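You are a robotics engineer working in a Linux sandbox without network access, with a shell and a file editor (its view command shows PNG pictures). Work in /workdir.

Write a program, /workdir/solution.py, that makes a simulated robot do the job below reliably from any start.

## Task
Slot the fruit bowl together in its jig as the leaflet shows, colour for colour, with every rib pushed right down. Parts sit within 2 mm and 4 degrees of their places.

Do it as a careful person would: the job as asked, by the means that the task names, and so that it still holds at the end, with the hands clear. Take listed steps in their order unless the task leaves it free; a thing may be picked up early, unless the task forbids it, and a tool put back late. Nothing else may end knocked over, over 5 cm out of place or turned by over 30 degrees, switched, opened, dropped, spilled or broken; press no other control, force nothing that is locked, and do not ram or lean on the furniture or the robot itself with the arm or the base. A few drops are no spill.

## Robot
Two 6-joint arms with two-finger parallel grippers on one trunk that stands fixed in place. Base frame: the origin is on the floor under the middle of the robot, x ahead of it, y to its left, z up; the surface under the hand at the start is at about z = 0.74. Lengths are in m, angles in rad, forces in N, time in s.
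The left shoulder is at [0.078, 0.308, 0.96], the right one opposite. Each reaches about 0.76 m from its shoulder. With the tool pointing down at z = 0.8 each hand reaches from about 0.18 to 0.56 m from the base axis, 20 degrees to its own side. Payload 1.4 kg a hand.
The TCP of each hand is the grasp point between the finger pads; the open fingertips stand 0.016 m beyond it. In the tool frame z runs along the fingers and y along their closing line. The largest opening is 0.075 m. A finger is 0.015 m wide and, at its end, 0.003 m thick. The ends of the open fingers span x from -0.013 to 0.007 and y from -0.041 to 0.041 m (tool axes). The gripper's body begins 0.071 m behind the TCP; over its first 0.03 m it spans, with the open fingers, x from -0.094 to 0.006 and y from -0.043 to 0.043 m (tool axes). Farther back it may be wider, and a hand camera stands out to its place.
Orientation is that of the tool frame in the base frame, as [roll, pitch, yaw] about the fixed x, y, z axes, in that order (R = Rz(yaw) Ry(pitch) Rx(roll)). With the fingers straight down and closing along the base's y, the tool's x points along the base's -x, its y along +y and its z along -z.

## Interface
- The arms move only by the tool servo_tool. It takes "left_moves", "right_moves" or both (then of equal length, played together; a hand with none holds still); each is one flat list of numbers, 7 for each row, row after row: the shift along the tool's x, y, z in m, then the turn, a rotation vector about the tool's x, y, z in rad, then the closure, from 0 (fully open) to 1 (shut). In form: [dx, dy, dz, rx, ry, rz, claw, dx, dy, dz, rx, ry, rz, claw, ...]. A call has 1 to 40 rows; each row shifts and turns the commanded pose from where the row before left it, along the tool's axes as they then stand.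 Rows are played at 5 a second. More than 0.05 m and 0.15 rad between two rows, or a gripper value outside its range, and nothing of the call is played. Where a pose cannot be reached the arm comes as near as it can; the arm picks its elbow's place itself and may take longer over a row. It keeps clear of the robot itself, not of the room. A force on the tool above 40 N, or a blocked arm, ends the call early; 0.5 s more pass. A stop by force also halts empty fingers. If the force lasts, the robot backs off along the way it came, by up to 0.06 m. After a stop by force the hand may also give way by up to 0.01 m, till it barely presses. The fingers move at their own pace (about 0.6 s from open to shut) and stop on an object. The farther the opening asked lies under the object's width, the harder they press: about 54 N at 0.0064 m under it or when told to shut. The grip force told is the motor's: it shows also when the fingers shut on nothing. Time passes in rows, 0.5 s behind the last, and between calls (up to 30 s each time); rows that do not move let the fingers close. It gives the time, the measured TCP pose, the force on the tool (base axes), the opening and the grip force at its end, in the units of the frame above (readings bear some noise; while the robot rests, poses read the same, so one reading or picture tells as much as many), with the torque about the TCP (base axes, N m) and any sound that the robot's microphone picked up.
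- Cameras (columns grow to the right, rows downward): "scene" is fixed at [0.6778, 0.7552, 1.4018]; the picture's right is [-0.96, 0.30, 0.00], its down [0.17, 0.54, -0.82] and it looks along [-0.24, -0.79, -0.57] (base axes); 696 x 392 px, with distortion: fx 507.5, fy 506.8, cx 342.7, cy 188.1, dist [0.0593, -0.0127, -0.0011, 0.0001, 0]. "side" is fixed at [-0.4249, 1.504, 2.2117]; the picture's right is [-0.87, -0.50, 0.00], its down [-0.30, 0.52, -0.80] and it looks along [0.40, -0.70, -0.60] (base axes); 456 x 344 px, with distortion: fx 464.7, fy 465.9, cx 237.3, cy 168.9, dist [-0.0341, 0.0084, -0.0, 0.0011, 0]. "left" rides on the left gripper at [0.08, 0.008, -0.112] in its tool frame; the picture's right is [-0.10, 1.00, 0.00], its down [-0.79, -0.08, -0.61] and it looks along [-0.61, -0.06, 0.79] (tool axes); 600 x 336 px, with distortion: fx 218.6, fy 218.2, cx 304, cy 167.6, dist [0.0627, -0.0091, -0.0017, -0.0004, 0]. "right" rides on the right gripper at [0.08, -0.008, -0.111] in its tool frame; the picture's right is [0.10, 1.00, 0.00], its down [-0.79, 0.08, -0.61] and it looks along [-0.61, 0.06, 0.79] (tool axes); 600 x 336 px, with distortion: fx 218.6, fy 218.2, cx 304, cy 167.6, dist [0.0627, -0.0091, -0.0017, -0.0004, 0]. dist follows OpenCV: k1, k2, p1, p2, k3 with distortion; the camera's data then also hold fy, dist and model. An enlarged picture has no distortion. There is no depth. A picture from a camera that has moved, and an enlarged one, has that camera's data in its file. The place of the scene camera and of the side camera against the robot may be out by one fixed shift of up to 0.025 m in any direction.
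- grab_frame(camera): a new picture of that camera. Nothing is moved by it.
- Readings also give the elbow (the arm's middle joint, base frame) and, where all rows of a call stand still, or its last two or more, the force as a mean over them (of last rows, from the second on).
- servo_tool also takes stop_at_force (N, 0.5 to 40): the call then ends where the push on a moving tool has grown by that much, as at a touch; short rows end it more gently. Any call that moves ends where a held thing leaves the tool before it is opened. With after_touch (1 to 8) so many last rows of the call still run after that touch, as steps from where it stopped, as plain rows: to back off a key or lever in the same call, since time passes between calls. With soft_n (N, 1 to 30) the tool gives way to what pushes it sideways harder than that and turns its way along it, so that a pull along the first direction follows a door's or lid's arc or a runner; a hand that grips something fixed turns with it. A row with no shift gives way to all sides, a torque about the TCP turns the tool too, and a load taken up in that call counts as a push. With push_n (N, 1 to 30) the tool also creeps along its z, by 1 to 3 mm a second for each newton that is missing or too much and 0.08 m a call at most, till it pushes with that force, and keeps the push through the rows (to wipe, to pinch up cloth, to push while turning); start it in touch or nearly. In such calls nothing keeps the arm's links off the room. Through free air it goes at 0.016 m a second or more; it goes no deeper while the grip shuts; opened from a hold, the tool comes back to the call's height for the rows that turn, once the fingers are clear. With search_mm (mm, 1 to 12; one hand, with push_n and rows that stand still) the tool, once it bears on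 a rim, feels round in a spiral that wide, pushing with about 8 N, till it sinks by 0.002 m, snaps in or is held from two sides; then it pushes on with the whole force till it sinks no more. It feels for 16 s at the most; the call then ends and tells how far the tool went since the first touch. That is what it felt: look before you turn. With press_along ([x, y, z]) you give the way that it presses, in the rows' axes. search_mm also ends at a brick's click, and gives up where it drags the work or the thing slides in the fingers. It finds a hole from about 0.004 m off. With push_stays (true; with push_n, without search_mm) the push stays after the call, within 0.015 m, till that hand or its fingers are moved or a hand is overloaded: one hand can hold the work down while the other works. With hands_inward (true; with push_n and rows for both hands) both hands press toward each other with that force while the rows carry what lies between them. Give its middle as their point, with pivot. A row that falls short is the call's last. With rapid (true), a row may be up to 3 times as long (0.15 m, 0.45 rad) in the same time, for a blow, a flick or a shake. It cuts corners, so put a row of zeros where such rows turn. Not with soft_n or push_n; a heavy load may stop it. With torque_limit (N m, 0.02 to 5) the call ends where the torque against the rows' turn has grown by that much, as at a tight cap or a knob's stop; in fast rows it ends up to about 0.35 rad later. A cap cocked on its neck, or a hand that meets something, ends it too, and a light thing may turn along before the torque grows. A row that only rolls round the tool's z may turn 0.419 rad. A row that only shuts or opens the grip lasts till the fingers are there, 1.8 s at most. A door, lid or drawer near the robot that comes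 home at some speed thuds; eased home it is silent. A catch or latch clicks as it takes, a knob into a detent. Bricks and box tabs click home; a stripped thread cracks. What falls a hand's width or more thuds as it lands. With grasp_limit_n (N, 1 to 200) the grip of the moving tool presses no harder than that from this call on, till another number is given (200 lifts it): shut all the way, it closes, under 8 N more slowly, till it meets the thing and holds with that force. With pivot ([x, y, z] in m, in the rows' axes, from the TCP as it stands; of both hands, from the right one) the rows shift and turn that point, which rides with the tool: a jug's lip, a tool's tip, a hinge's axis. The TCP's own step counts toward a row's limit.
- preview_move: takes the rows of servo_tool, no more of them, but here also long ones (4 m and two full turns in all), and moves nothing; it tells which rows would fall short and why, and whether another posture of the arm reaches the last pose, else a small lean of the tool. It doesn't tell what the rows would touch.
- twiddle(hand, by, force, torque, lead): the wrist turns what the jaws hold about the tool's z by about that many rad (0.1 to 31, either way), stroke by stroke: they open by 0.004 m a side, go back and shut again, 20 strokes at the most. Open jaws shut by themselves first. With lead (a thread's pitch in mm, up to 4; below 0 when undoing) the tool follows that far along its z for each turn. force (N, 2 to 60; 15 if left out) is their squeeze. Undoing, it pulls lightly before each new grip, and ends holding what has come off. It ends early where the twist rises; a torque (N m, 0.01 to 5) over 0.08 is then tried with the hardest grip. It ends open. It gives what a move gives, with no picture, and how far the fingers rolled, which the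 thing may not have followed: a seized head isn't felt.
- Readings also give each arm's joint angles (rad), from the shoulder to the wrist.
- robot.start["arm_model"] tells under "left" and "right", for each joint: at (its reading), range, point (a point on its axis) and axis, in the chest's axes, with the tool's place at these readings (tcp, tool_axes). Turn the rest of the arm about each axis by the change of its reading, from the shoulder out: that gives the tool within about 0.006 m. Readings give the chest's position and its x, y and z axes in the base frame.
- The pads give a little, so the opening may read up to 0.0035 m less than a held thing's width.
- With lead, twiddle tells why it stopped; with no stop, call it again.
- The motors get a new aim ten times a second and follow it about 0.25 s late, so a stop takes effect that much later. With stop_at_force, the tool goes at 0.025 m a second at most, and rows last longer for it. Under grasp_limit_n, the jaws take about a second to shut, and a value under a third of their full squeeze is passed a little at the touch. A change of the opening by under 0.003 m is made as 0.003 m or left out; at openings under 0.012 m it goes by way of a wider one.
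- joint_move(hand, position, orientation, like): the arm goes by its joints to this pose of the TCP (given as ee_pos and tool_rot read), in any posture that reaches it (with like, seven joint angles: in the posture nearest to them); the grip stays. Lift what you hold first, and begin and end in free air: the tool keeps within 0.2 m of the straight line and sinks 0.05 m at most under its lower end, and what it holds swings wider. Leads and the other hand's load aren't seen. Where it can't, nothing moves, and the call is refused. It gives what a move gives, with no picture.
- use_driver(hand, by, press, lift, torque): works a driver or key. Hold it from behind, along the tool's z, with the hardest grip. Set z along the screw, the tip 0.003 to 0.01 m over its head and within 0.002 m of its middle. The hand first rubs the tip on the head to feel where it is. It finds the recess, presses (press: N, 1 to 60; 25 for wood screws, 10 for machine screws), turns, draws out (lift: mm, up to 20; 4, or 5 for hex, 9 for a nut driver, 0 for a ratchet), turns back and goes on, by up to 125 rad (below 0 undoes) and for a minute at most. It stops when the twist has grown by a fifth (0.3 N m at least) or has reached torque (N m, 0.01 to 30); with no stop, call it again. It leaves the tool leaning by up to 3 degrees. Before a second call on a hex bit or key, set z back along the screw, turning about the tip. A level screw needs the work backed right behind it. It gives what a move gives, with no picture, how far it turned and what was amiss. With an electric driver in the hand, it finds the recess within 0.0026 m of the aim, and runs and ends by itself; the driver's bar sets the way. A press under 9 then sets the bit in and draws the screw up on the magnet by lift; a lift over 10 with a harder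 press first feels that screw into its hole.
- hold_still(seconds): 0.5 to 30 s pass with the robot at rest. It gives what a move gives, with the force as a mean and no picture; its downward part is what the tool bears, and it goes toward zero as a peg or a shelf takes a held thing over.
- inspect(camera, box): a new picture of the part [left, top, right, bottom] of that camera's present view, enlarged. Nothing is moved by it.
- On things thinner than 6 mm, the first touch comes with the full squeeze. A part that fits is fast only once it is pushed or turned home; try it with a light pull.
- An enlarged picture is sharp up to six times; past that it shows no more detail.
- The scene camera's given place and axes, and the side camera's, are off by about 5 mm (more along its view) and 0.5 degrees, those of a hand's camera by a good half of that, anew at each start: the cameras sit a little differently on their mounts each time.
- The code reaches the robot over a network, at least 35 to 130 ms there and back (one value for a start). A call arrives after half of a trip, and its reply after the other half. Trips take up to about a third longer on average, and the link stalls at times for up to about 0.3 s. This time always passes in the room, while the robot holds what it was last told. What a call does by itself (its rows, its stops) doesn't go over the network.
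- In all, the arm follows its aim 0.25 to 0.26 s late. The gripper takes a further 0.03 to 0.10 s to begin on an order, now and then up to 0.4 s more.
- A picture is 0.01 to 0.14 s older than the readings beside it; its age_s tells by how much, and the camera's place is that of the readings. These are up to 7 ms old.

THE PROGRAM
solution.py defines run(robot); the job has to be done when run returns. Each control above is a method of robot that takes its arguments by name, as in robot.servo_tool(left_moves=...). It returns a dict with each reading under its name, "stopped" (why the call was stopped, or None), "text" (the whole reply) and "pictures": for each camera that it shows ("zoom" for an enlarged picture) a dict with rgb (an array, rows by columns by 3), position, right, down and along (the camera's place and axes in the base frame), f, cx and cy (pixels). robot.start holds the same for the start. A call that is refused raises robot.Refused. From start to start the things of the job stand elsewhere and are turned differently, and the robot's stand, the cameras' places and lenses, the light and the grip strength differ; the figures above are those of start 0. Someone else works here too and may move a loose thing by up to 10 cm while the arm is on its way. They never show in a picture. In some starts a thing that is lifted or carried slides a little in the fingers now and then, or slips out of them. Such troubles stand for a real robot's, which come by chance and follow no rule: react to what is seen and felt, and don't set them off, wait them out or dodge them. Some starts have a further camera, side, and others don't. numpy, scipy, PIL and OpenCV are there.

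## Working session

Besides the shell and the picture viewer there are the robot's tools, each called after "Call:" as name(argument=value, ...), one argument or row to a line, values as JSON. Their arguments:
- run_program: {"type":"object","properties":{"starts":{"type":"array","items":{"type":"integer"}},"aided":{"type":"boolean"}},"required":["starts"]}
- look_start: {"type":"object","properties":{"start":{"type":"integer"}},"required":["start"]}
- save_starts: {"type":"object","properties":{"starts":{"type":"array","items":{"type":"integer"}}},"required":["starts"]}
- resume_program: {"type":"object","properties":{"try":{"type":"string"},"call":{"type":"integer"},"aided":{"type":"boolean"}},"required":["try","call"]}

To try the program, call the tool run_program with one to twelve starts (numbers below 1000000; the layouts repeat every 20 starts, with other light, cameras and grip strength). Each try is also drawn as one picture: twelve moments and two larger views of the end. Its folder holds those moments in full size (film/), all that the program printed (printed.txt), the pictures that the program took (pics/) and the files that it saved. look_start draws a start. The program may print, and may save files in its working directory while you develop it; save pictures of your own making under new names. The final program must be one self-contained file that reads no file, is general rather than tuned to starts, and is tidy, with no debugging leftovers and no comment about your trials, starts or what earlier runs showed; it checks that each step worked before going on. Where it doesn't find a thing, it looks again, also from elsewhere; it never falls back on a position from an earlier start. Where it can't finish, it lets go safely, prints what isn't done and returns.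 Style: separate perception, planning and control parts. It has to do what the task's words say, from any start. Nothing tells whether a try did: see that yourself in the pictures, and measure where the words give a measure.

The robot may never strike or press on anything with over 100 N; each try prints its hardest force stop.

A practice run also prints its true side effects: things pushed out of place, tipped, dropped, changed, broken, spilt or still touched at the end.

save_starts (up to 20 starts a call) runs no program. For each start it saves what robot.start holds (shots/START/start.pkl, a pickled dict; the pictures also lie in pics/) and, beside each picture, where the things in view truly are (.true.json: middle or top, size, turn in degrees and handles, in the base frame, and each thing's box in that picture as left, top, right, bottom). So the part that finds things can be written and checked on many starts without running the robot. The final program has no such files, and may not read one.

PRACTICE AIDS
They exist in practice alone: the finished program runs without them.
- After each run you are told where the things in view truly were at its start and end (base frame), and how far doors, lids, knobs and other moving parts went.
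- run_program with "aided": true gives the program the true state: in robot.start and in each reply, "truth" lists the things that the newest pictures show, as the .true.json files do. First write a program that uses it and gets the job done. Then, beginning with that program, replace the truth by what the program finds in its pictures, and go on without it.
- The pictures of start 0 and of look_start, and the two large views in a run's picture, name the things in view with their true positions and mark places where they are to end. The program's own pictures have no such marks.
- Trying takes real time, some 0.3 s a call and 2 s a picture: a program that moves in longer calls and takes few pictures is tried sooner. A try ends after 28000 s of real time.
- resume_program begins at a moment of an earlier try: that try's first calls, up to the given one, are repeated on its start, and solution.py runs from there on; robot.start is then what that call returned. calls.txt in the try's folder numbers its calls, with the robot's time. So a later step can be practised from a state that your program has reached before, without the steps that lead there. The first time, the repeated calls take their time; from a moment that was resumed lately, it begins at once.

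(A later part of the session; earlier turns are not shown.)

```bash
cd /workdir && cat src/c_fit.py src/e_chain.py
```

```text
# ======================================================================================
# Perception: fitting the model's edges to pictures
# ======================================================================================

def camera_pose(picture):
    axes = np.transpose([picture["right"], picture["down"], picture["along"]])
    return frame(picture["position"], Rotation.from_matrix(axes).as_matrix())


class View:
    """A picture without distortion, taken by the camera `eye` (a Body)."""

    def __init__(self, picture, eye, zoom=1.0):
        self.eye = eye
        self.focal = np.array([picture["f"], picture.get("fy", picture["f"])])
        self.centre = np.array([picture["cx"], picture["cy"]])
        rgb = np.ascontiguousarray(picture["rgb"])
        if picture.get("dist") is not None:
            K = np.array([[self.focal[0], 0, self.centre[0]], [0, self.focal[1], self.centre[1]], [0, 0, 1]])
            maps = cv2.initUndistortRectifyMap(K, np.asarray(picture["dist"], float), None, K,
                                               rgb.shape[1::-1], cv2.CV_32FC1)
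            rgb = cv2.remap(rgb, *maps, cv2.INTER_CUBIC)
            self.valid = ((maps[0] > 1) & (maps[0] < rgb.shape[1] - 2) & (maps[1] > 1) & (maps[1] < rgb.shape[0] - 2))
        else:
            self.valid = np.ones(rgb.shape[:2], bool)
        self.rgb = cv2.GaussianBlur(rgb.astype(np.float32), (0, 0), 0.6)
        self.size = np.array(rgb.shape[1::-1])
        self.zoom = zoom

    def pixels(self, points):
        return points[..., :2] / points[..., 2:] * self.focal + self.centre

    def sample(self, pixels, image=None):
        pixels = pixels.astype(np.float32)
        return cv2.remap(self.rgb if image is None else image, pixels[..., 0], pixels[..., 1],
                         cv2.INTER_LINEAR, borderMode=cv2.BORDER_REPLICATE)

    def still(self, grippers):
        """Cuts the view loose from its hand, and blanks out the grippers where they now are."""
        self.valid = self.valid & (cv2.dilate((Sketch(self, grippers).face > 0).astype(np.uint8), np.ones((7, 7))) == 0)
        self.eye = Body(pose=self.eye.pose)
        return self


NEAR = 8 * MM


def in_front(polygon):
    """The part of a polygon (camera axes) that lies before the lens."""
    if polygon[:, 2].min() >= NEAR:
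        return polygon
    kept = []
    for a, b in zip(polygon, np.roll(polygon, -1, axis=0)):
        if a[2] >= NEAR:
            kept.append(a)
        if (a[2] >= NEAR) != (b[2] >= NEAR):
            kept.append(a + (b - a) * (NEAR - a[2]) / (b[2] - a[2]))
    return np.array(kept)


class Sketch:
    """What a view would show of these bodies: the nearest face at each pixel, and each face's colour."""

    def __init__(self, view, bodies):
        self.view = view
        width, height = view.size
        self.face = np.zeros((height, width), np.int32)
        self.depth = np.full((height, width), np.inf, np.float32)
        self.drawn = []
        colours, known = [[TABLE_COLOUR]], [[True]]
        count = 1
        for body in bodies:
            for solid in body.solids:
                if self.draw(solid, inv(view.eye.pose) @ body.pose, count):
                    self.drawn.append((body, solid, count))
                    up = np.clip(solid.normals @ body.pose[2, :3], -0.3, 1)[:, None]
                    colours.append(solid.colour[0] + (solid.colour[1] - solid.colour[0]) * up)
                    known.append([body.modelled] * len(up))
                    count += len(up)
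        self.colours, self.known = np.concatenate(colours), np.concatenate(known)

    def draw(self, solid, T, first):
        view = self.view
        corners = carry(T, solid.corners)
        if corners[:, 2].max() < NEAR:
            return False
        normals = solid.normals @ T[:3, :3].T
        offsets = (normals * corners[solid.anchor]).sum(1)
        shown = [k for k in np.flatnonzero(offsets < -1e-6) if corners[solid.faces[k], 2].max() > NEAR]
        shown.sort(key=lambda k: 1 if k >= len(offsets) - 2 else -np.linalg.norm(corners[solid.faces[k]].sum(0)))
        polygons = [view.pixels(in_front(corners[solid.faces[k]])) for k in shown]
        if not polygons:
            return False
        every = np.concatenate(polygons)
        low = np.clip(np.floor(every.min(0)), 0, view.size).astype(int)
        high = np.clip(np.ceil(every.max(0)) + 1, 0, view.size).astype(int)
        if (high <= low).any():
            return False
        patch = np.full((high - low)[::-1], -1, np.int32)
        for k, polygon in zip(shown, polygons):
            cv2.fillPoly(patch, [np.round((polygon - low) * 8).astype(np.int32)], int(k), shift=3)
        v, u = np.nonzero(patch >= 0)
        k = patch[v, u]
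        u, v = u + low[0], v + low[1]
        slope = (normals[k, 0] * (u - view.centre[0]) / view.focal[0]
                 + normals[k, 1] * (v - view.centre[1]) / view.focal[1] + normals[k, 2])
        depth = np.clip(offsets[k] / np.minimum(slope, -1e-6), corners[:, 2].min(), corners[:, 2].max())
        nearer = depth < self.depth[v, u]
        u, v = u[nearer], v[nearer]
        self.depth[v, u], self.face[v, u] = depth[nearer], first + k[nearer]
        return True

    def edges(self):
        """For each drawn solid, the edge points in sight, with their normals and expected colour steps."""
        view = self.view
        for body, solid, first in self.drawn:
            if not body.modelled:
                continue
            T = inv(view.eye.pose) @ body.pose
            points = carry(T, solid.points)
            index = np.flatnonzero(points[:, 2] > 3 * NEAR)
            pixels = view.pixels(points[index])
            inside = ((pixels > 4) & (pixels < view.size - 5)).all(1)
            index, pixels = index[inside], pixels[inside]
            along = view.pixels(points[index] + MM * solid.tangents[index] @ T[:3, :3].T) - pixels
            scale = np.linalg.norm(along, axis=1) + 1e-9
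            normals = along[:, ::-1] * (1, -1) / scale[:, None]
            spots = np.round(pixels + normals * np.array([-1.6, 1.6])[:, None, None]).astype(int)
            sides = self.face[spots[..., 1], spots[..., 0]]
            steps = self.colours[sides[1]] - self.colours[sides[0]]
            own = (sides[:, :, None] == first + solid.beside[index]).any(axis=(0, 2))
            good = (own & self.known[sides].all(0) & view.valid[spots[..., 1], spots[..., 0]].all(0)
                    & (np.linalg.norm(steps, axis=1) > 14))
            if good.any():
                yield body, solid, index[good], pixels[good], normals[good], steps[good], scale[good]


class Marks:
    """The model's edge points in one view, and how much the picture looks like them across each edge."""

    def __init__(self, view, bodies, reach):
        self.view = view
        found = list(Sketch(view, bodies).edges())
        self.bodies = [f[0] for f in found for _ in f[2]]
        if not found:
            return
        self.local = np.concatenate([f[1].points[f[2]] for f in found])
        self.pixels, self.normals, self.steps, scale = (np.concatenate([f[k] for f in found]) for k in (3, 4, 5, 6))
        self.offsets = np.arange(-reach, reach + 1)
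        across = np.arange(-reach - 1, reach + 2)[None, :, None] * self.normals[:, None]
        sideways = (self.normals[:, ::-1] * (1, -1) * np.clip(0.6 * scale, 0.5, 2.5)[:, None])[:, None]
        profile = sum(view.sample(self.pixels[:, None] + across + k * sideways) for k in (-1, 0, 1)) / 3
        slope = profile[:, 2:] - profile[:, :-2]
        contrast = np.linalg.norm(self.steps, axis=1)
        response = np.einsum("ijk,ik->ij", slope, self.steps / contrast[:, None])
        before, here, after = response[:, :-2], response[:, 1:-1], response[:, 2:]
        peak = (here > before) & (here >= after) & (here > 5)
        self.places = self.offsets[1:-1] + np.where(peak, 0.5 * (after - before) / (2 * here - before - after + 1e-6), 0)
        self.strength = peak * np.minimum(1, here / (6 + 0.15 * contrast[:, None])) ** 2
        self.weight = np.minimum(1, scale * 1.2) * np.minimum(1, contrast / 50)
        self.grain = 0.25 * scale

    def members(self, body):
        return np.array([b is body for b in self.bodies], bool)

    def slopes(self, free):
        """How far each point moves across its edge (pixels) for a step of each free body."""
        view = self.view
        J = np.zeros((len(self.local), 6 * len(free)))
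        for body in set(self.bodies):
            rows = self.members(body)
            T = inv(view.eye.pose) @ body.pose
            points = carry(T, self.local[rows])
            flat = self.normals[rows] * view.focal / points[:, 2:]
            pull = np.c_[flat, -(flat * points[:, :2]).sum(1) / points[:, 2]]
            if view.eye in free:
                k = 6 * free.index(view.eye)
                J[rows, k:k + 6] = -np.c_[pull, np.cross(points, pull)]
            if body in free:
                k = 6 * free.index(body)
                pull = pull @ T[:3, :3]
                J[rows, k:k + 6] = np.c_[pull, np.cross(self.local[rows], pull)]
        return J

    def match(self, moved, spread):
        """The likeliest picture edge for each point once it has moved so far, and how good that is."""
        spread = np.hypot(spread, self.grain)[:, None]
        score = self.strength * np.exp(-0.5 * ((self.places - moved[:, None]) / spread) ** 2)
        best = score.argmax(1)
        rows = np.arange(len(best))
        return self.places[rows, best], score[rows, best]


class Belief:
    """What is known beforehand of a body's pose, alone or against another body (sigma: 3 in m, 3 in rad)."""

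    def __init__(self, body, sigma, base=None, at=np.eye(4)):
        self.body, self.base, self.sigma, self.at = body, base, np.asarray(sigma, float), at
        self.expected = (body.pose if base is None else inv(base.pose) @ body.pose) @ at

    def error(self, body_step=np.zeros(6), base_step=np.zeros(6)):
        pose = self.body.pose @ nudge(body_step) @ self.at
        if self.base is not None:
            pose = inv(self.base.pose @ nudge(base_step)) @ pose
        return gap(self.expected, pose) / self.sigma

    def linearised(self, free):
        error = self.error()
        J = np.zeros((6, 6 * len(free)))
        for k, step in enumerate(np.eye(6) * 1e-5):
            if self.body in free:
                J[:, 6 * free.index(self.body) + k] = (self.error(body_step=step) - error) / 1e-5
            if self.base in free:
                J[:, 6 * free.index(self.base) + k] = (self.error(base_step=step) - error) / 1e-5
        return error, J


class Fit:
    """Moves the bodies named in the beliefs till the model's edges lie on those of the pictures."""

    def __init__(self, views, bodies, beliefs, reaches=(8, 4, 3), follow=lambda: None):
        self.free = free = list(dict.fromkeys(belief.body for belief in beliefs))
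        for reach in reaches:
            follow()
            self.marks = [m for m in (Marks(view, bodies, round(reach * view.zoom ** 0.6)) for view in views) if m.bodies]
            slopes = [m.slopes(free) for m in self.marks]
            error, prior = (np.concatenate(part) for part in zip(*(b.linearised(free) for b in beliefs)))
            step = np.zeros(6 * len(free))
            for share in np.geomspace(0.6, 0.15, 8):
                H, g = prior.T @ prior, -prior.T @ error
                for m, J in zip(self.marks, slopes):
                    spread = max(0.7, share * m.offsets[-1])
                    place, score = m.match(J @ step, spread)
                    weighted = J.T * (m.weight * score / (1 + spread + m.grain) ** 2)
                    H, g = H + weighted @ J, g + weighted @ place
                step = np.linalg.solve(H, g)
            for k, body in enumerate(free):
                body.pose = body.pose @ nudge(step[6 * k:6 * k + 6])
        follow()
        self.covariance = np.linalg.inv(H)
        self.scores = [m.match(J @ step, 1.0)[1] for m, J in zip(self.marks, slopes)]

    def tally(self, bodies, eye=None):
        """How much of these bodies' edges the pictures (or those of one eye) bear out, and how much they should."""
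        seen = total = 0.0
        for m, score in zip(self.marks, self.scores):
            if eye in (None, m.view.eye):
                rows = np.any([m.members(body) for body in bodies], axis=0)
                seen, total = seen + m.weight[rows] @ score[rows], total + m.weight[rows].sum()
        return seen, total

    def support(self, *bodies, eye=None):
        seen, total = self.tally(bodies, eye)
        return seen / (total + 10)

    def belies(self, bodies, eye, share):
        """Whether enough of these bodies should be in sight, yet less than this share of their edges is."""
        seen, total = self.tally(bodies, eye)
        return total > 20 and seen < share * (total + 10)

    def covariance_of(self, body):
        k = 6 * self.free.index(body)
        return self.covariance[k:k + 6, k:k + 6]

    def doubt(self, body):
        return np.sqrt(np.diag(self.covariance_of(body)))


# ======================================================================================
# Perception: where the hands truly are
# ======================================================================================

class Chain:
    """An arm's six joints as the robot tells them. The methods also take whole arrays of postures."""

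    STRAIGHTEST_ELBOW = 0.45

    def __init__(self, start, side):
        model = start["arm_model"][side]
        chest = frame(start["chest position"], np.transpose(start["chest axes"]))
        self.used = [k for k, axis in enumerate(model["axis"]) if np.any(axis)]
        self.rest = np.array(model["at"])[self.used]
        self.low, self.high = np.array(model["range"])[self.used].T + np.array([[0.02], [-0.02]])
        self.low[2] = self.STRAIGHTEST_ELBOW
        axes = np.array(model["axis"])[self.used] @ chest[:3, :3].T
        self.axes = axes / np.linalg.norm(axes, axis=1)[:, None]
        self.points = carry(chest, np.array(model["point"])[self.used])
        self.twists = np.zeros((6, 4, 4))
        self.twists[:, :3, :3] = np.cross(np.eye(3), self.axes[:, None])
        self.twists[:, :3, 3] = np.cross(self.points, self.axes)
        self.tool = chest @ frame(model["tcp"], Rotation.from_matrix(np.transpose(model["tool_axes"])).as_matrix())

    def links(self, q):
        """The tool's pose, and each joint's axis and a point on it."""
        angles = (q - self.rest)[..., None, None]
        moves = np.eye(4) + np.sin(angles) * self.twists + (1 - np.cos(angles)) * (self.twists @ self.twists)
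        for k in range(1, 6):
            moves[..., k, :, :] = moves[..., k - 1, :, :] @ moves[..., k, :, :]
        axes = (moves[..., :3, :3] @ self.axes[:, :, None])[..., 0]
        points = (moves[..., :3, :3] @ self.points[:, :, None])[..., 0] + moves[..., :3, 3]
        return moves[..., 5, :, :] @ self.tool, axes, points

    def forward(self, q):
        return self.links(q)[0]

    def jacobian(self, q, attached=np.eye(4)):
        """The pose of a frame on the tool, and its step (in its own axes) for a turn of each joint."""
        T, axes, points = self.links(q)
        T = T @ attached
        R = T[..., :3, :3]
        return T, np.swapaxes(np.concatenate([np.cross(axes, T[..., None, :3, 3] - points) @ R, axes @ R], -1), -1, -2)

    def solve(self, target, q):
        """The postures nearest to these tool poses, found from q on, and how far (m) each falls short."""
        scale = np.r_[1, 1, 1, 0.3, 0.3, 0.3]
        q = np.broadcast_to(q, target.shape[:-2] + (6,))
        for _ in range(40):
            T, J = self.jacobian(q)
            error, J = gap(T, target) * scale, J * scale[:, None]
            Jt = np.swapaxes(J, -1, -2)
            pull = (Jt @ error[..., None])[..., 0]
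            free = ~(((q <= self.low) & (pull < 0)) | ((q >= self.high) & (pull > 0)))
            H = Jt @ J * free[..., None] * free[..., None, :] + 5e-5 * np.eye(6)
            step = np.linalg.solve(H, (pull * free)[..., None])[..., 0]
            size = np.abs(step).max(-1, keepdims=True)
            q = np.clip(q + step * np.minimum(1, 0.4 / (size + 1e-12)), self.low, self.high)
            if size.max() < 1e-5:
                break
        return q, np.linalg.norm(error, axis=-1)

    def posture(self, tool, q):
        """The posture close to q that has exactly this tool pose."""
        for _ in range(3):
            T, J = self.jacobian(q)
            q = q + np.linalg.solve(J.T @ J + 1e-5 * np.eye(6), J.T @ gap(T, tool))
        return q

    def load(self, q):
        """Roughly the torque (N m) that the arm's weight puts on each joint."""
        T, axes, points = self.links(q)
        centres = [points[..., 1:3, :].mean(-2), points[..., 2:4, :].mean(-2), points[..., 4, :],
                   (T @ (-0.044, 0, -0.12, 1))[..., :3]]
        return sum(weight * (np.cross(centre[..., None, :] - points, -Z) * axes).sum(-1) * (np.arange(6) <= last)
                   for centre, weight, last in zip(centres, (13.7, 9.8, 4.9, 8.8), (1, 2, 4, 5)))


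class Calibration:
    """Learns from the hand camera's fixes how an arm's true pose differs from its motor readings.

    A Kalman filter estimates the joints' offsets, their give under load, the camera's mount, the
    arm's place against the table and a slack in each joint that holds only near the present posture.
    """

    OFFSET, GIVE, SLACK, MOUNT, STAND = (slice(6 * k, 6 * k + 6) for k in range(5))
    SLACK_SIZE = 0.002
    BACKLASH = np.array([2.7, 0, 0, 0, 0.6, 1.0]) * 1e-3

    def __init__(self, chain, mount, q):
        self.chain, self.told_mount, self.q = chain, mount, q
        self.play = np.zeros(6)
        self.state = np.zeros(30)
        self.state[self.OFFSET] = (0, -0.007, -0.015, 0, 0, 0)
        self.state[self.GIVE] = (0, 0.001, 0.003, 0.006, 0.02, 0)
        self.covariance = np.diag(np.r_[0.012, 0.01, 0.012, 0.03, 0.03, 0.04, 1e-4, 5e-4, 0.002, 0.005, 0.02, 1e-3,
                                        np.full(6, self.SLACK_SIZE), sigma(2.5, 0.2), sigma((15, 15, 2), (0.2, 0.3, 0.7))] ** 2)

    def moved(self, q):
        """Follows the motors to the posture q."""
        self.play = np.clip(self.play - (q - self.q), -self.BACKLASH, self.BACKLASH)
        kept = np.ones(30)
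        kept[self.SLACK] = np.exp(-np.abs(q - self.q).max() / 0.3)
        self.state *= kept
        self.covariance = self.covariance * np.outer(kept, kept) + np.diag((1 - kept ** 2) * self.SLACK_SIZE ** 2)
        self.q = q

    def error(self, q, state):
        return state[self.OFFSET] + state[self.GIVE] * self.chain.load(q) + state[self.SLACK] + self.play

    def mount(self):
        return self.told_mount @ nudge(self.state[self.MOUNT])

    def tool(self, q=None, state=None):
        q, state = self.q if q is None else q, self.state if state is None else state
        return nudge(state[self.STAND]) @ self.chain.forward(q + self.error(q, state))

    def eye(self, state=None):
        state = self.state if state is None else state
        return self.tool(state=state) @ self.told_mount @ nudge(state[self.MOUNT])

    def posture(self, tool, near=None):
        """The motor angles that bring the tool truly to these poses, and how far each falls short."""
        q, miss = self.chain.solve(inv(nudge(self.state[self.STAND])) @ tool, self.q if near is None else near)
        return q - self.error(q, self.state), miss

    def sensitivity(self):
        eye = self.eye()
        return gap(eye, np.array([self.eye(self.state + step) for step in np.eye(30) * 1e-5])).T / 1e-5

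    def doubt(self):
        H = self.sensitivity()
        return np.sqrt(np.diag(H @ self.covariance @ H.T))

    def learn(self, eye, covariance):
        self.covariance[self.SLACK, self.SLACK] += np.eye(6) * 0.0015 ** 2
        before = self.state.copy()
        for _ in range(3):
            H = self.sensitivity()
            noise = 4 * covariance + np.diag(sigma(0.15, 0.03) ** 2)
            gain = self.covariance @ H.T @ inv(H @ self.covariance @ H.T + noise)
            self.state = before + gain @ (gap(self.eye(), eye) + H @ (self.state - before))
        self.covariance = self.covariance - gain @ H @ self.covariance
```

```bash
cd /workdir && cat src/d_search.py; cat exp/drop.py; cat lg.sh; ls runs | tail -30
```

```text
# ======================================================================================
# Perception: searching for things
# ======================================================================================

def search(view, bodies, movers, motions, reach=4):
    """How well the picture suits the movers' edges after each of these motions (about 0 to 1)."""
    marks = Marks(view, bodies, 1)
    rows = np.flatnonzero([body in movers for body in marks.bodies])
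    if len(rows) < 20:
        return np.zeros(len(motions))
    rows = rows[np.linspace(0, len(rows) - 1, min(len(rows), 150)).astype(int)]
    points = np.array([carry(marks.bodies[k].pose, marks.local[k]) for k in rows])
    steps = marks.steps[rows]
    steps = steps / (0.4 * (steps ** 2).sum(1, keepdims=True))
    across = reach * marks.normals[rows]
    picture = cv2.GaussianBlur(view.rgb, (0, 0), reach / 2)
    scores = []
    for part in np.array_split(inv(view.eye.pose) @ motions, len(motions) // 4000 + 1):
        seen = carry(part, points)
        seen[..., 2] = np.maximum(seen[..., 2], NEAR)
        pixels = view.pixels(seen)
        change = view.sample(pixels + across, picture) - view.sample(pixels - across, picture)
        inside = ((pixels > 0) & (pixels < view.size)).all(-1)
        scores.append((np.clip(np.einsum("ijk,jk->ij", change, steps), -0.5, 1) * inside).mean(1))
    return np.concatenate(scores)


def best_apart(poses, scores, count, mm, degrees):
    """The best scored poses, each differing by this much from all better ones."""
    poses, kept = poses[np.argsort(-scores)[:2000]], []
    while len(poses) and len(kept) < count:
        kept.append(poses[0])
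        poses = poses[(np.abs(gap(poses[0], poses)) > sigma(mm, degrees)).any(1)]
    return kept


def steps(*ranges):
    """All pose changes made of these shifts (mm) and turns (degrees), one range for each of the six."""
    table = np.array(list(itertools.product(*map(np.atleast_1d, ranges)))) * sigma(1, 1)
    changes = np.tile(np.eye(4), (len(table), 1, 1))
    changes[:, :3, 3], changes[:, :3, :3] = table[:, :3], Rotation.from_rotvec(table[:, 3:]).as_matrix()
    return changes


def hunt(views, bodies, body, poses, spread, count=3, margin=0.0):
    """Moves the body to the one of these poses that fits best, if that is better by the margin; gives its support."""
    scores = sum(search(view, bodies, [body], poses @ inv(body.pose)) for view in views)
    found, present = [], body.pose
    for guess in [present] + best_apart(poses, scores, count, 4, 2):
        body.pose = guess
        support = Fit(views, bodies, [Belief(body, spread)]).support(body)
        found.append((support + margin * (guess is present), support, body.pose))
    _, support, body.pose = max(found, key=lambda entry: entry[0])
    note("  hunt", np.array([entry[1] for entry in found]) * 100, gap(present, body.pose) / U6)
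    return support


def flat(mm, degrees):
    """The doubt about something that stands on the table."""
    return sigma((mm, mm, 0.1), (0.01, 0.01, degrees))


def find_jig(view, eye_doubt):
    """The jig as one picture shows it, its x pointing away from the robot; None if it isn't seen."""
    shifts, solids = steps(range(-250, 251, 8), range(-500, 501, 8), 0, 0, 0, 0), jig_solids()
    guesses = [Body(solids, shift(*WORK_MIDDLE, TABLE_HEIGHT + PLATE * MM) @ spin(Z, yaw * DEG)) for yaw in range(-90, 90, 4)]
    poses = np.concatenate([shifts @ guess.pose for guess in guesses])
    scores = np.concatenate([search(view, [guess], [guess], shifts) for guess in guesses])
    told, found = view.eye.pose, []
    for pose in best_apart(poses, scores, 8, 20, 15):
        jig, view.eye.pose = Body(solids, pose), told
        fit = Fit([view], [jig], [Belief(jig, flat(20, 5)), Belief(view.eye, eye_doubt)], (12, 8, 5, 3))
        found.append((fit.support(jig), jig))
    view.eye.pose = told
    support, jig = max(found, key=lambda entry: entry[0])
    note("jig", np.round(sorted(entry[0] for entry in found), 2) * 100)
    return jig if support > 0.62 else None


def woods(view):
    """For each pixel, the name of the colour that it is nearest to, with the light judged by the table."""
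    shades = view.rgb[view.valid]
    light = np.median(shades[shades.sum(1) > np.median(shades.sum(1))], axis=0) / TABLE_COLOUR
    palette = {name: np.mean(faces, axis=0) for name, faces in COLOURS.items()} | {"gripper": GRIPPER_COLOUR}
    ratio = np.log(np.maximum(view.rgb / light, 4)[:, :, None] / list(palette.values()))
    brightness = ratio.mean(-1, keepdims=True)
    unlike = (((ratio - brightness) / 0.12) ** 2).sum(-1) + (brightness[..., 0] / 0.35) ** 2
    return np.array(list(palette))[unlike.argmin(-1)]


def share(view, mask, poses, points):
    """For each pose, how much of these points falls on the mask."""
    mask = cv2.GaussianBlur(mask.astype(np.float32), (0, 0), 1.5)
    mask[[0, -1]] = mask[:, [0, -1]] = 0
    parts = []
    for part in np.array_split(inv(view.eye.pose) @ poses, len(poses) // 20000 + 1):
        seen = carry(part, points)
        seen[..., 2] = np.maximum(seen[..., 2], NEAR)
        parts.append(view.sample(view.pixels(seen), mask).mean(1))
    return np.concatenate(parts)


def spine(pattern):
    """Points just under a rib's upper edge."""
    return np.array([(x, 0, pattern.top(x) - 2) for x in np.linspace(-0.95, 0.95, 25) * pattern.half_length]) * MM


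IN_RACK = sigma((5, 0.8, 0.2), (2, 0.2, 0.5))


def find_rack(view, middle, kind, others):
    """The rack of this kind of rib near `middle`, as (support, rack, ribs). Its red ribs give it away."""
    patterns = [pattern for pattern in PATTERNS if pattern.kind == kind for _ in pattern.seats()]
    solids, slots, colours = rack_solids(len(patterns)), rack_slots(len(patterns)), woods(view)
    red = next(pattern for pattern in patterns if pattern.wood == "padauk")
    poses = shift(*middle[:2], TABLE_HEIGHT + PLATE * MM) @ steps(
        range(-180, 181, 8), range(-240, 241, 8), 0, 0, 0, range(-90, 90, 3))
    candidates = []
    for pose in best_apart(poses, share(view, colours == "padauk", poses, spine(red)), 3, (90, 25, 25), 20):
        rib = Rib(red, pose)
        hunt([view], others + [rib], rib, pose @ steps(range(-40, 41, 8), range(-16, 17, 2), 0, 0, 0, range(-8, 9, 2)),
             flat(6, 2), 2)
        for slot in slots:
            rack = Body(solids, rib.pose @ inv(slot))
            screens = [Body([red.hull], rack.pose @ other, modelled=False) for other in slots]
            fit = Fit([view], others + screens + [rack], [Belief(rack, flat(6, 1))], (8, 4))
            candidates.append((fit.support(rack), rack))
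    found = []
    for _, rack in sorted(candidates, key=lambda entry: -entry[0])[:3]:
        places = rack.pose @ np.array(slots)
        shares = [share(view, colours == pattern.wood, places, spine(patterns[0])[4:-4]) for pattern in patterns]
        ribs = [Rib(patterns[k], places[slot]) for k, slot in zip(*linear_sum_assignment(shares, maximize=True))]
        fit = Fit([view], others + [rack] + ribs, [Belief(rack, flat(3, 1))] + [Belief(rib, IN_RACK, rack) for rib in ribs])
        found.append((min(fit.support(rack), fit.support(*ribs)), rack, ribs))
        note("rack", kind, np.array([fit.support(rack), fit.support(*ribs)]) * 100, rack.pose[:3, 3] / MM, " ".join(r.pattern.wood for r in sorted(ribs, key=lambda r: r.pose[1, 3])), np.array([fit.support(r) for r in ribs]) * 100)
    return max(found, key=lambda entry: entry[0])


def clues(view, sketch, wood):
    """For each pixel, whether it speaks for (1) or against (-1) an unknown rib of this wood, or tells nothing (0)."""
    spots = carry(inv(view.eye.pose), grid(range(250, 620, 10), range(-500, 500, 10), TABLE_HEIGHT / MM))
    u, v = view.pixels(spots[spots[:, 2] > NEAR]).clip(0, view.size - 1).astype(int).T
    bare = (sketch.face[v, u] == 0) & view.valid[v, u]
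    light = np.median(view.rgb[v[bare], u[bare]], axis=0) / TABLE_COLOUR if bare.sum() > 50 else 1
    faces = [(name, colour) for name, pair in COLOURS.items() for colour in pair] + [("table", TABLE_COLOUR)]
    ratio = np.log(np.maximum(view.rgb / light, 4)[:, :, None] / [colour for _, colour in faces])
    brightness = ratio.mean(-1, keepdims=True)
    unlike = (((ratio - brightness) / 0.04) ** 2).sum(-1) + (brightness[..., 0] / 0.3) ** 2
    alike = np.array([name == wood for name, _ in faces])[unlike.argmin(-1)]
    expected = np.zeros(len(sketch.colours), np.uint8)
    for body, solid, first in sketch.drawn:
        expected[first:first + len(solid.faces)] = isinstance(body, Rib) and body.pattern.wood == wood
    return (2.0 * alike - 1) * view.valid * (cv2.dilate(expected[sketch.face], np.ones((3, 3))) == 0)


class Evidence:
    """What several views say for or against a lost rib of one wood, in each cell of the space over the table."""

    CELL = 4
    LOW, HIGH = np.array([180, -640, round(TABLE_HEIGHT / MM) - CELL]), np.array([800, 640, round(TABLE_HEIGHT / MM) + 150])

    def __init__(self, views, things, wood):
        axes = [np.arange(low, high, self.CELL) for low, high in zip(self.LOW, self.HIGH)]
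        self.cells = grid(*axes).astype(np.float32)
        votes = np.zeros(len(self.cells))
        for view in views:
            sketch, seen = Sketch(view, things), carry(inv(view.eye.pose), self.cells)
            seen[:, 2] = np.maximum(seen[:, 2], NEAR)
            u, v = (view.pixels(seen) + 0.5).clip(0, view.size - 1).astype(int).T
            shown = (seen[:, 2] < sketch.depth[v, u] + 2 * MM) & (u % (view.size[0] - 1) > 0) & (v % (view.size[1] - 1) > 0)
            votes += shown * clues(view, sketch, wood)[v, u]
        self.votes = np.pad(votes.reshape([len(axis) for axis in axes])[1:-1, 1:-1, 1:-1] / len(views), 1, constant_values=-1)

    def score(self, poses, points):
        index = np.round((carry(poses, points) / MM - self.LOW) / self.CELL).astype(int)
        return self.votes[tuple(np.moveaxis(index.clip(0, np.array(self.votes.shape) - 1), -1, 0))].mean(-1)


def find_rib(views, things, rib, hints):
    """Moves a lost rib to where these views show it, however it lies; gives its support. Hints are likely poses."""
    pattern, random = rib.pattern, np.random.default_rng(0)
    evidence = Evidence(views, things, pattern.wood)
    places = np.r_[pattern.crossings[0] - PITCH, pattern.crossings][:, None] + (PITCH / 3, 2 * PITCH / 3)
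    points = np.array([(x, 0, pattern.bottom(x) + part * (pattern.top(x) - pattern.bottom(x)))
                       for x in places.ravel() if abs(x) < pattern.half_length - 3 for part in (0.1, 0.5, 0.9)]) * MM
    middle = frame(points.mean(0))
    weights = np.maximum(evidence.votes.ravel(), 1e-4) ** 4
    poses = np.tile(np.eye(4), (60000, 1, 1))
    poses[:, :3, 3] = evidence.cells[random.choice(len(weights), len(poses), p=weights / weights.sum())]
    angles = random.uniform(-np.pi, np.pi, (len(poses), 3)) * (1, 0.25, 1) * random.uniform(0, 1, (len(poses), 1)) ** (0, 1, 0)
    poses[:, :3, :3] = Rotation.from_euler("xyz", angles).as_matrix()
    poses[:, :3, 3] -= (poses[:, :3, :3] @ random.choice(points, len(poses))[..., None])[..., 0]
    parents = np.array(best_apart(poses, evidence.score(poses, points), 60, (25, 12, 12), (40, 12, 12)))
    parents = np.r_[parents, parents @ middle @ spin(X, np.pi) @ inv(middle), hints]
    for size in np.geomspace(1, 0.1, 14):
        changes = random.normal(0, size, (300, 6)) * sigma((25, 10, 10), (30, 6, 6)) * (random.random((300, 6)) < 0.6)
        children = parents[:, None] @ middle @ np.array([np.eye(4)] + [nudge(step) for step in changes]) @ inv(middle)
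        scores = np.array([evidence.score(family, points) for family in children])
        parents = children[np.arange(len(parents)), scores.argmax(1)]
    found = []
    for guess in best_apart(parents, scores.max(1), 8, (8, 4, 4), (15, 3, 3)):
        rib.pose = guess
        fit = Fit(views, things + [rib], [Belief(rib, sigma(6, (12, 3, 3)), at=middle)], (6, 4, 3, 3))
        found.append((fit.support(rib), evidence.score(rib.pose[None], points)[0], rib.pose))
    note("find rib", np.array([entry[0] for entry in found]) * 100, np.array([entry[1] for entry in found]) * 100)
    support, _, rib.pose = max(found, key=lambda entry: entry[0] + entry[1])
    return support


# development: lets go of ribs on purpose while they are carried
_DROP=dict(p=0.3,seen=set(),rng=None,due=None)
_follow=Arm.follow
def _drop_follow(self,postures,speed=25,free=True):
    D=_DROP
    if D['rng'] is None: D['rng']=np.random.default_rng(int(abs(self.robot.start['left_ee_pos'][0])*1e6+abs(self.robot.start['right_ft_force'][0])*1e3))
    rng=D['rng']
    if self.rib and id(self.rib) not in D['seen']:
        D['seen'].add(id(self.rib));D['due']=(id(self.rib),rng.integers(1,3)) if rng.random()<D['p'] else None
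    if self.rib and D['due'] and D['due'][0]==id(self.rib) and speed==25:
        left=D['due'][1]-1;D['due']=(D['due'][0],left)
        if left==0 or rng.random()<0.6:
            D['due']=None
            _follow(self,postures[:max(1,int(len(postures)*rng.uniform(0.05,1.0)))],speed,free)
            note('INJECT DROP',self.rib.pattern.name,self.rib.pose[:3,3]/MM)
            for claw in (0.8,0.8,1.0): self.robot.servo_tool(**{f'{self.side}_moves':[0,0,0,0,0,0,claw]*2})
            self.play([self.aim]*2)
            note('rib stayed')
    return _follow(self,postures,speed,free)
Arm.follow=_drop_follow
#!/bin/bash
# lg.sh run from to [extra-hide-regex]
awk -v a=${2:-0} -v b=${3:-99999} '($1+0>=a && $1+0<=b)' runs/$1/log.txt | grep -v "joints allow" | grep -v -E "^ *[0-9]+ +(${4:-eye|grip|settle|align|way|hunt|orient|rack|jig|presence|next step|handover|pick cost})" | sed 's/  */ /g' | cut -c1-${5:-150}
015_start114
015_start115
015_start117
016_start117
017_start117
018_start117
019_start120
019_start126
020_start120
020_start121
020_start126
020_start127
020_start131
020_start133
021_start120
021_start121
021_start122
021_start123
021_start124
021_start125
021_start126
021_start127
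021_start128
021_start129
021_start131
021_start133
022_start121
022_start124
022_start126
022_start133
```

View /workdir/start0/pics/000_scene.png

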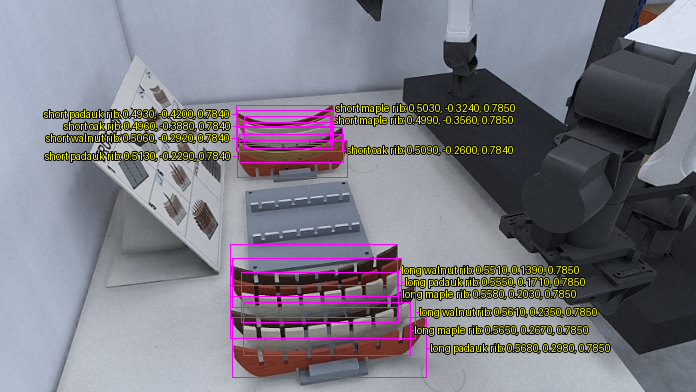

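```bash
cd /workdir && cat /tmp/meet.py; echo ------; cat dv.py; echo -----; cat /tmp/pl2.py; ./lg.sh 021_start133 0 99999 | tail -60
```

```text
import sys;sys.path.insert(0,'/workdir')
from dv import *
np.set_printoptions(precision=0,suppress=True,linewidth=220,floatmode='fixed')
def conf(run,call):
    st,log=run_log(run);out={}
    for side in('left','right'):
        ch=Chain(st,side);e=[e for e in log if e['tag']=='play' and e['side']==side and e['call']<=call][-1]
        T,ax,pt=ch.links(e['q']);out[side]=(T,pt)
    return out
def parts(T,pt):
    d={f'L{k}':np.linspace(pt[k],pt[k+1],20) for k in range(1,5)}
    d['hand']=carry(T,np.linspace((-.044,0,-.205),(-.044,0,-.06),15));d['cam']=carry(T,[(0.088,0,-.122)]);d['tip']=carry(T,np.linspace((0,0,0.016),(-.03,0,-.06),8))
    return d
def show(run,call):
    c=conf(run,call);A,B=parts(*c['left']),parts(*c['right'])
    D=sorted((np.linalg.norm(a[:,None]-b,axis=2).min()/MM,i,j) for i,a in A.items() for j,b in B.items())
    print(run,call,' '.join('%s-%s %.0f'%(i,j,d) for d,i,j in D[:5]))
if __name__=='__main__':
    for run,call in [(120,412),(123,515),(124,492),(127,699),(128,801),(126,649),(126,700),(126,730),(126,760),(126,840),(126,905),(126,1115),(124,385),(121,444),(133,530),(129,500),(129,600),(129,700)]: show(f'021_start{run}',call)
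    st,_=run_log('021_start126');ch=Chain(st,'right');T,ax,pt=ch.links(ch.rest);print(carry(inv(T),pt)/MM, np.linalg.norm(np.diff(pt,axis=0),axis=1)/MM)
------
import json,pickle,glob,os,sys,time
for _f in sorted(glob.glob('/workdir/src/*.py')): exec(compile(open(_f).read(),_f,'exec'))
np.set_printoptions(precision=3,suppress=True,linewidth=220)
def note(*a): print(*a)
def keep(*a,**k): pass
def loadpic(f):
    c=json.load(open(f+'.json'));c['rgb']=cv2.imread(f+'.png')[:,:,::-1].copy();return c
def told(c):
    U,_,V=np.linalg.svd(np.array([c['right'],c['down'],c['along']]).T);return frame(c['position'],U@V)
def overlay(view,bodies,scale=1,reach=4):
    m=Marks(view,bodies,reach)
    im=cv2.resize(np.clip(view.rgb,0,255).astype(np.uint8)[:,:,::-1],None,fx=scale,fy=scale,interpolation=cv2.INTER_CUBIC).copy()
    if m.bodies:
        pl,sc=m.match(np.zeros(len(m.pixels)),1.0)
        for p,s in zip(m.pixels,sc):
            q=np.round((p+0.5)*scale-0.5).astype(int)
            im[max(0,q[1]-(scale>1)):q[1]+1,max(0,q[0]-(scale>1)):q[0]+1]=(0,255,0) if s>0.4 else (255,0,255)
    return im
def sheet(ims,out,cols=3):
    h=max(i.shape[0] for i in ims);w=max(i.shape[1] for i in ims)
    M=np.zeros((h*((len(ims)+cols-1)//cols),w*cols,3),np.uint8)
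    for k,i in enumerate(ims): M[(k//cols)*h:(k//cols)*h+i.shape[0],(k%cols)*w:(k%cols)*w+i.shape[1]]=i
    cv2.imwrite(out,M)
def load_start(n): return pickle.load(open(f'/workdir/shots/{n}/start.pkl','rb'))
def true_jig(n): return frame([0.532,-0.045+{1:-.05,13:-.05,6:-.1,11:-.1,12:-.1}.get(n%20,0),0.749],turn(Z*-6*DEG))
U6=sigma(1,1)
import functools as _ft
@_ft.cache
def pic_index(run):
    calls=[int(l.split()[0]) for l in open(f'/workdir/runs/{run}/calls.txt') if 'grab_frame' in l or 'inspect' in l]
    files=sorted((f for f in glob.glob(f'/workdir/runs/{run}/pics/*.png') if not os.path.basename(f).startswith('000')),key=lambda f:int(os.path.basename(f).split('_')[0]))
    return dict(zip(calls[-len(files):],[f[:-4] for f in files]))
@_ft.cache
def run_log(run): return pickle.load(open(f'/workdir/runs/{run}/log.pkl','rb'))
def scene_at(run,call,tag='before',npics=None):
    start,log=run_log(run)
    start=dict(start,pictures={c:dict(p,rgb=np.zeros((336,600,3),np.uint8)) for c,p in start['pictures0'].items()})
    e=[e for e in log if e['tag']==tag and e['call']<=call][-1]
    H=[Hand(start,'left'),Hand(start,'right')];S=Scene(H);PN={p.name:p for p in PATTERNS}
    S.jig=Body(jig_solids(),e['jig']);S.racks={k:Body(rack_solids(6 if k=='long' else 7),p) for k,p in e['racks'].items()};S.ribs=[Rib(PN[n],p) for n,p in e['ribs']]
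    S.seats={S.ribs[k]:s for k,s in e['seated'].items()}
    for r,l in zip(S.ribs,e.get('lost',[])): r.lost=l
    H[0].partner,H[1].partner=H[::-1]
    for m in H:
        s=m.side;m.width=e['width'][s] if 'width' in e else max(6,e['opening'][s]);c=m.calibration
        m.q=c.q=e['q'][s];c.play=e['play'][s];c.state=e['state'][s].copy();m.opening=e['opening'][s];c.covariance=e['cov'][s].astype(float)
        if e['held'][s] is not None: m.rib=S.ribs[e['held'][s]];m.grip=inv(e['eyes'][s])@m.rib.pose
        m.update()
    idx=pic_index(run);views={}
    c=e['call']
    while c in idx and len(views)<(npics or 2):
        p=loadpic(idx[c]);m=min(H,key=lambda m:np.linalg.norm(m.eye.pose[:3,3]-p['position']))
        if m in views: break
        views[m]=View(p,m.eye,p['f']/m.camera['f']);c-=1
    hands=[m for m in H if m in views]
    return S,hands,[views[m] for m in hands]
def old_stills(run,calls,name):
    out=[]
    for c in calls:
        S,hs,vs=scene_at(run,c,'after',1)
        out.append(vs[0].still([h.body for h in S.hands]))
    rib=next(r for r in S.ribs if r.pattern.name==name and r not in S.seats and (r.pose[2,3]>0.76));rib.lost=True
    return S,rib,out
def load_stills(f):
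    e,k,vs,truth=pickle.load(open(f,'rb'));S=Scene([]);PN={p.name:p for p in PATTERNS}
    S.jig=Body(jig_solids(),e['jig']);S.racks={k:Body(rack_solids(6 if k=='long' else 7),p) for k,p in e['racks'].items()};S.ribs=[Rib(PN[n],p) for n,p in e['ribs']]
    for r,l in zip(S.ribs,e['lost']): r.lost=l
    S.seats={S.ribs[k]:s for k,s in e['seated'].items()};views=[]
    for d in vs:
        v=View.__new__(View);v.rgb=d['rgb'].astype(np.float32);v.size=np.array(v.rgb.shape[1::-1]);v.valid=np.unpackbits(d['valid'])[:v.size.prod()].reshape(v.size[::-1])>0
        v.eye=Body(pose=d['eye']);v.focal,v.centre,v.zoom=d['focal'],d['centre'],d['zoom'];views.append(v)
    return S,S.ribs[k],views,truth
-----
import sys;sys.path.insert(0,'/workdir')
from dv import *
np.set_printoptions(precision=1,suppress=True,linewidth=220,floatmode='fixed')
run,a,b,side=sys.argv[1],int(sys.argv[2]),int(sys.argv[3]),sys.argv[4]
st,log=run_log(run);ch=Chain(st,side)
P=[e for e in log if e['tag']=='play' and e['side']==side]
for p,e in zip(P,P[1:]):
    if a<=e['call']<=b:
        A,Q=ch.forward(e['aim']),ch.forward(e['q'])
        print(e['call'],'daim',(A-ch.forward(p['aim']))[:3,3]/MM,'dq',(Q-ch.forward(p['q']))[:3,3]/MM,'lead',(A-Q)[:3,3]/MM,'ang',(np.array(e['angles'])[ch.used]*1000).round().astype(int),'F',np.array(e['F']).round().astype(int))
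print(ch.low,ch.high)
 885 SET IN lean 0.0 [ 24.6 69.7 149.1 58.3 167.2 24.7]
 891 slid [ 0.4 -0.0 -0.5 -0.2 -0.2 -0.3]
 894 slid [ 0.1 0.0 0.0 -0.1 0.0 0.1]
 898 slid [ 0.4 -0.3 1.3 0.9 1.7 -0.2]
 902 slid [ 1.9 -0.2 -0.4 0.6 0.3 -0.3]
 907 slid [-2.5 0.1 0.3 -0.2 0.4 0.2]
 910 slid [0.8 0.2 2.3 0.5 1.7 0.6]
 915 slid [-3.6 2.6 2.3 1.7 1.4 0.5]
 920 slid [-0.6 -0.1 0.7 0.2 1.3 -0.2]
 925 slid [-1.3 0.3 -0.6 0.0 0.9 0.2]
 930 slid [-0.0 0.1 -0.2 0.0 -0.1 0.1]
 930 TROUBLE the short maple rib does not come into line with its slots
 932 HAND OVER left [85.0 -0.0 42.6] [-80.0 0.0 105.0 0.0 0.0 90.0]
 951 grasp left [-0.0 -0.5 -0.9 -0.3 0.0 0.3] width 6 6
 955 HAND OVER right [-34.0 0.0 41.7] [-80.0 0.0 105.0 0.0 0.0 90.0]
 976 grasp right [0.8 0.1 1.8 0.3 0.2 0.0] width 6 6
 980 SET IN lean 0.0 [ 25.9 64.0 155.8 65.7 164.6 27.1]
 995 slid [ 0.0 -0.0 -0.6 0.0 0.1 -0.1]
1000 slid [-0.1 -0.0 -0.0 0.1 0.0 -0.1]
1015 down 0 low 2 [ 0.4 2.9 24.6 0.2 -0.3 0.2]
1026 down 1 low 2 [-0.7 0.6 3.5 -0.2 -0.1 0.1]
1031 CHECK short maple rib [-0.2 0.2 -0.2 0.3 -0.0 0.0] sup [72.0 69.0 78.0 75.0 84.0 87.0 66.0 82.0 77.0 77.0 80.0 75.0] z [ 0.2 -0.1 0.1 -0.2 0.2 -0
1031 PICK short maple rib right [-34.0 0.0 37.7] [0.42, 0.0, -0.91] 20 0 tool [0.42, -0.06, -0.91]
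1044 grasp right [0.7 0.4 1.3 0.4 0.4 0.1] width 6 6
1045 SET IN lean 0.0 [ 66.3 98.7 95.9 82.6 184.4 64.0]
1088 down 0 low 11 [ 0.5 -0.4 14.6 -1.2 0.1 0.1]
1097 down 1 low 11 [ 0.5 0.7 16.3 0.2 -0.1 0.0]
1121 down 2 low 11 [ 0.3 0.7 14.9 0.3 -0.3 -0.1]
1130 down 3 low 11 [ 0.6 0.3 18.6 -0.1 -0.0 -0.1]
1130 TROUBLE the short maple rib does not go into its slots
1132 SET IN lean 0.0 [ 66.2 98.6 96.3 81.9 185.3 63.9]
1142 down 1 low 11 [ 0.7 -0.0 18.6 -0.4 -0.1 -0.2]
1170 down 2 low 11 [ 0.4 0.1 18.0 -0.5 0.3 -0.0]
1191 down 3 low 11 [ 0.9 4.2 29.4 0.7 -0.3 0.2]
1191 TROUBLE the short maple rib does not go into its slots
1193 SET IN lean 0.0 [ 66.4 97.8 97.9 80.7 184.9 63.7]
1223 down 1 low 11 [ 0.7 2.6 29.0 -0.3 -0.0 0.1]
1246 TROUBLE the short maple rib does not come into line with its slots
1248 SET IN lean 0.0 [ 66.1 98.0 97.2 81.2 184.9 63.4]
1271 down 0 low 11 [ 0.5 0.6 18.3 0.1 0.2 -0.0]
1282 slid [-1.6 0.4 -6.6 0.7 2.5 0.4]
1282 down 1 low 11 [-0.4 0.6 14.0 0.5 2.9 -0.1]
1285 TROUBLE the pictures don't show what was expected
1287 SET IN lean 0.0 [ 67.5 94.2 103.5 76.1 188.9 63.9]
1291 TROUBLE the pictures don't show what was expected
1293 SET IN lean 0.0 [ 67.5 94.2 103.5 76.1 188.9 63.9]
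1297 TROUBLE the pictures don't show what was expected
1299 SET IN lean 0.0 [ 67.6 94.2 103.5 76.1 189.0 63.9]
1303 TROUBLE the pictures don't show what was expected
1305 SET IN lean 0.0 [ 67.7 94.2 103.5 76.1 189.0 64.0]
1309 TROUBLE the pictures don't show what was expected
1311 SET IN lean 0.0 [ 67.7 94.2 103.5 76.1 189.0 64.0]
1315 TROUBLE the pictures don't show what was expected
1317 SET IN lean 0.0 [ 67.9 94.2 103.5 76.1 189.0 64.0]
1321 TROUBLE the pictures don't show what was expected
1323 SET IN lean 0.0 [ 67.8 94.2 103.5 76.1 188.9 63.9]
1327 TROUBLE the pictures don't show what was expected
1329 SET IN lean 0.0 [ 67.9 94.2 103.5 76.1 189.0 64.0]
1333 TROUBLE the pictures don't show what was expected
1338 real time 3584 robot 3087 pics 493
```

```bash
cd /workdir && grep -n "TROUBLE" runs/021_start122/log.txt | sed 's/  */ /g' | cut -c1-100 | head -20; tail -32 runs/021_start122/log.txt | grep -v "joints allow" | sed 's/  */ /g' | cut -c1-150; ls runs/021_start122 | grep -v look; ls runs/021_start122/film
```

```text
355: 315 TROUBLE the long maple rib slipped out of the left hand
422: 388 TROUBLE the pictures don't show what was expected
432: 399 TROUBLE the pictures don't show what was expected
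438: 405 TROUBLE the pictures don't show what was expected
444: 411 TROUBLE the pictures don't show what was expected
450: 417 TROUBLE the pictures don't show what was expected
456: 423 TROUBLE the pictures don't show what was expected
462: 429 TROUBLE the pictures don't show what was expected
468: 435 TROUBLE the pictures don't show what was expected
474: 441 TROUBLE the pictures don't show what was expected
480: 447 TROUBLE the pictures don't show what was expected
486: 453 TROUBLE the pictures don't show what was expected
 425 next step 2.0 left [-24.9 0.2 30.2]
 425 SET IN lean 0.0 [ 39.8 78.3 173.6 9.8 54.8 -98.7]
 425 way right 1.5 0.936 False
 429 orient left [0.33, 0.34, 0.31, 0.17] [ 0.3 -1.5 0.1 -0.3 0.1 -0.8]
 429 TROUBLE the pictures don't show what was expected
 429 way right 1.5 0.935 False
 431 next step 2.0 left [-24.9 0.2 30.2]
 431 SET IN lean 0.0 [ 39.8 78.3 173.6 9.8 54.7 -98.6]
 431 way right 1.5 0.91 False
 435 orient left [0.35, 0.33, 0.35, 0.16] [ 0.2 -0.0 0.0 -0.0 -0.1 -0.0]
 435 TROUBLE the pictures don't show what was expected
 435 way right 1.5 0.91 False
 437 next step 2.0 left [-24.9 0.2 30.2]
 437 SET IN lean 0.0 [ 39.9 78.3 173.6 9.8 54.8 -98.5]
 437 way right 1.5 0.907 False
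 441 orient left [0.34, 0.35, 0.34, 0.15] [ 0.0 -0.0 0.1 -0.0 -0.0 0.0]
 441 TROUBLE the pictures don't show what was expected
 441 way right 1.5 0.908 False
 443 next step 2.0 left [-24.9 0.2 30.2]
 443 SET IN lean 0.0 [ 39.9 78.3 173.6 9.8 54.7 -98.6]
 443 way right 1.5 0.936 False
 447 orient left [0.35, 0.35, 0.32, 0.27] [-0.0 -0.0 0.1 -0.0 0.0 0.0]
 447 TROUBLE the pictures don't show what was expected
 447 way right 1.5 0.936 False
 449 next step 2.0 left [-24.9 0.2 30.2]
 449 SET IN lean 0.0 [ 39.9 78.3 173.6 9.8 54.7 -98.6]
 449 way right 1.5 0.91 False
 453 orient left [0.35, 0.34, 0.34, 0.16] [ 0.1 -0.0 0.1 -0.0 -0.0 -0.0]
 453 TROUBLE the pictures don't show what was expected
 454 way left 1.0 0.864 False
 456 way right 1.5 0.91 False
 458 real time 1201 robot 985 pics 162
calls.txt
film
film.png
log.pkl
log.txt
pics
printed.txt
solution.py
stills0340.pkl
00_0s.png
01_21s.png
02_66s.png
03_90s.png
04_117s.png
05_165s.png
06_212s.png
07_299s.png
08_374s.png
09_467s.png
10_640s.png
11_696s.png
```

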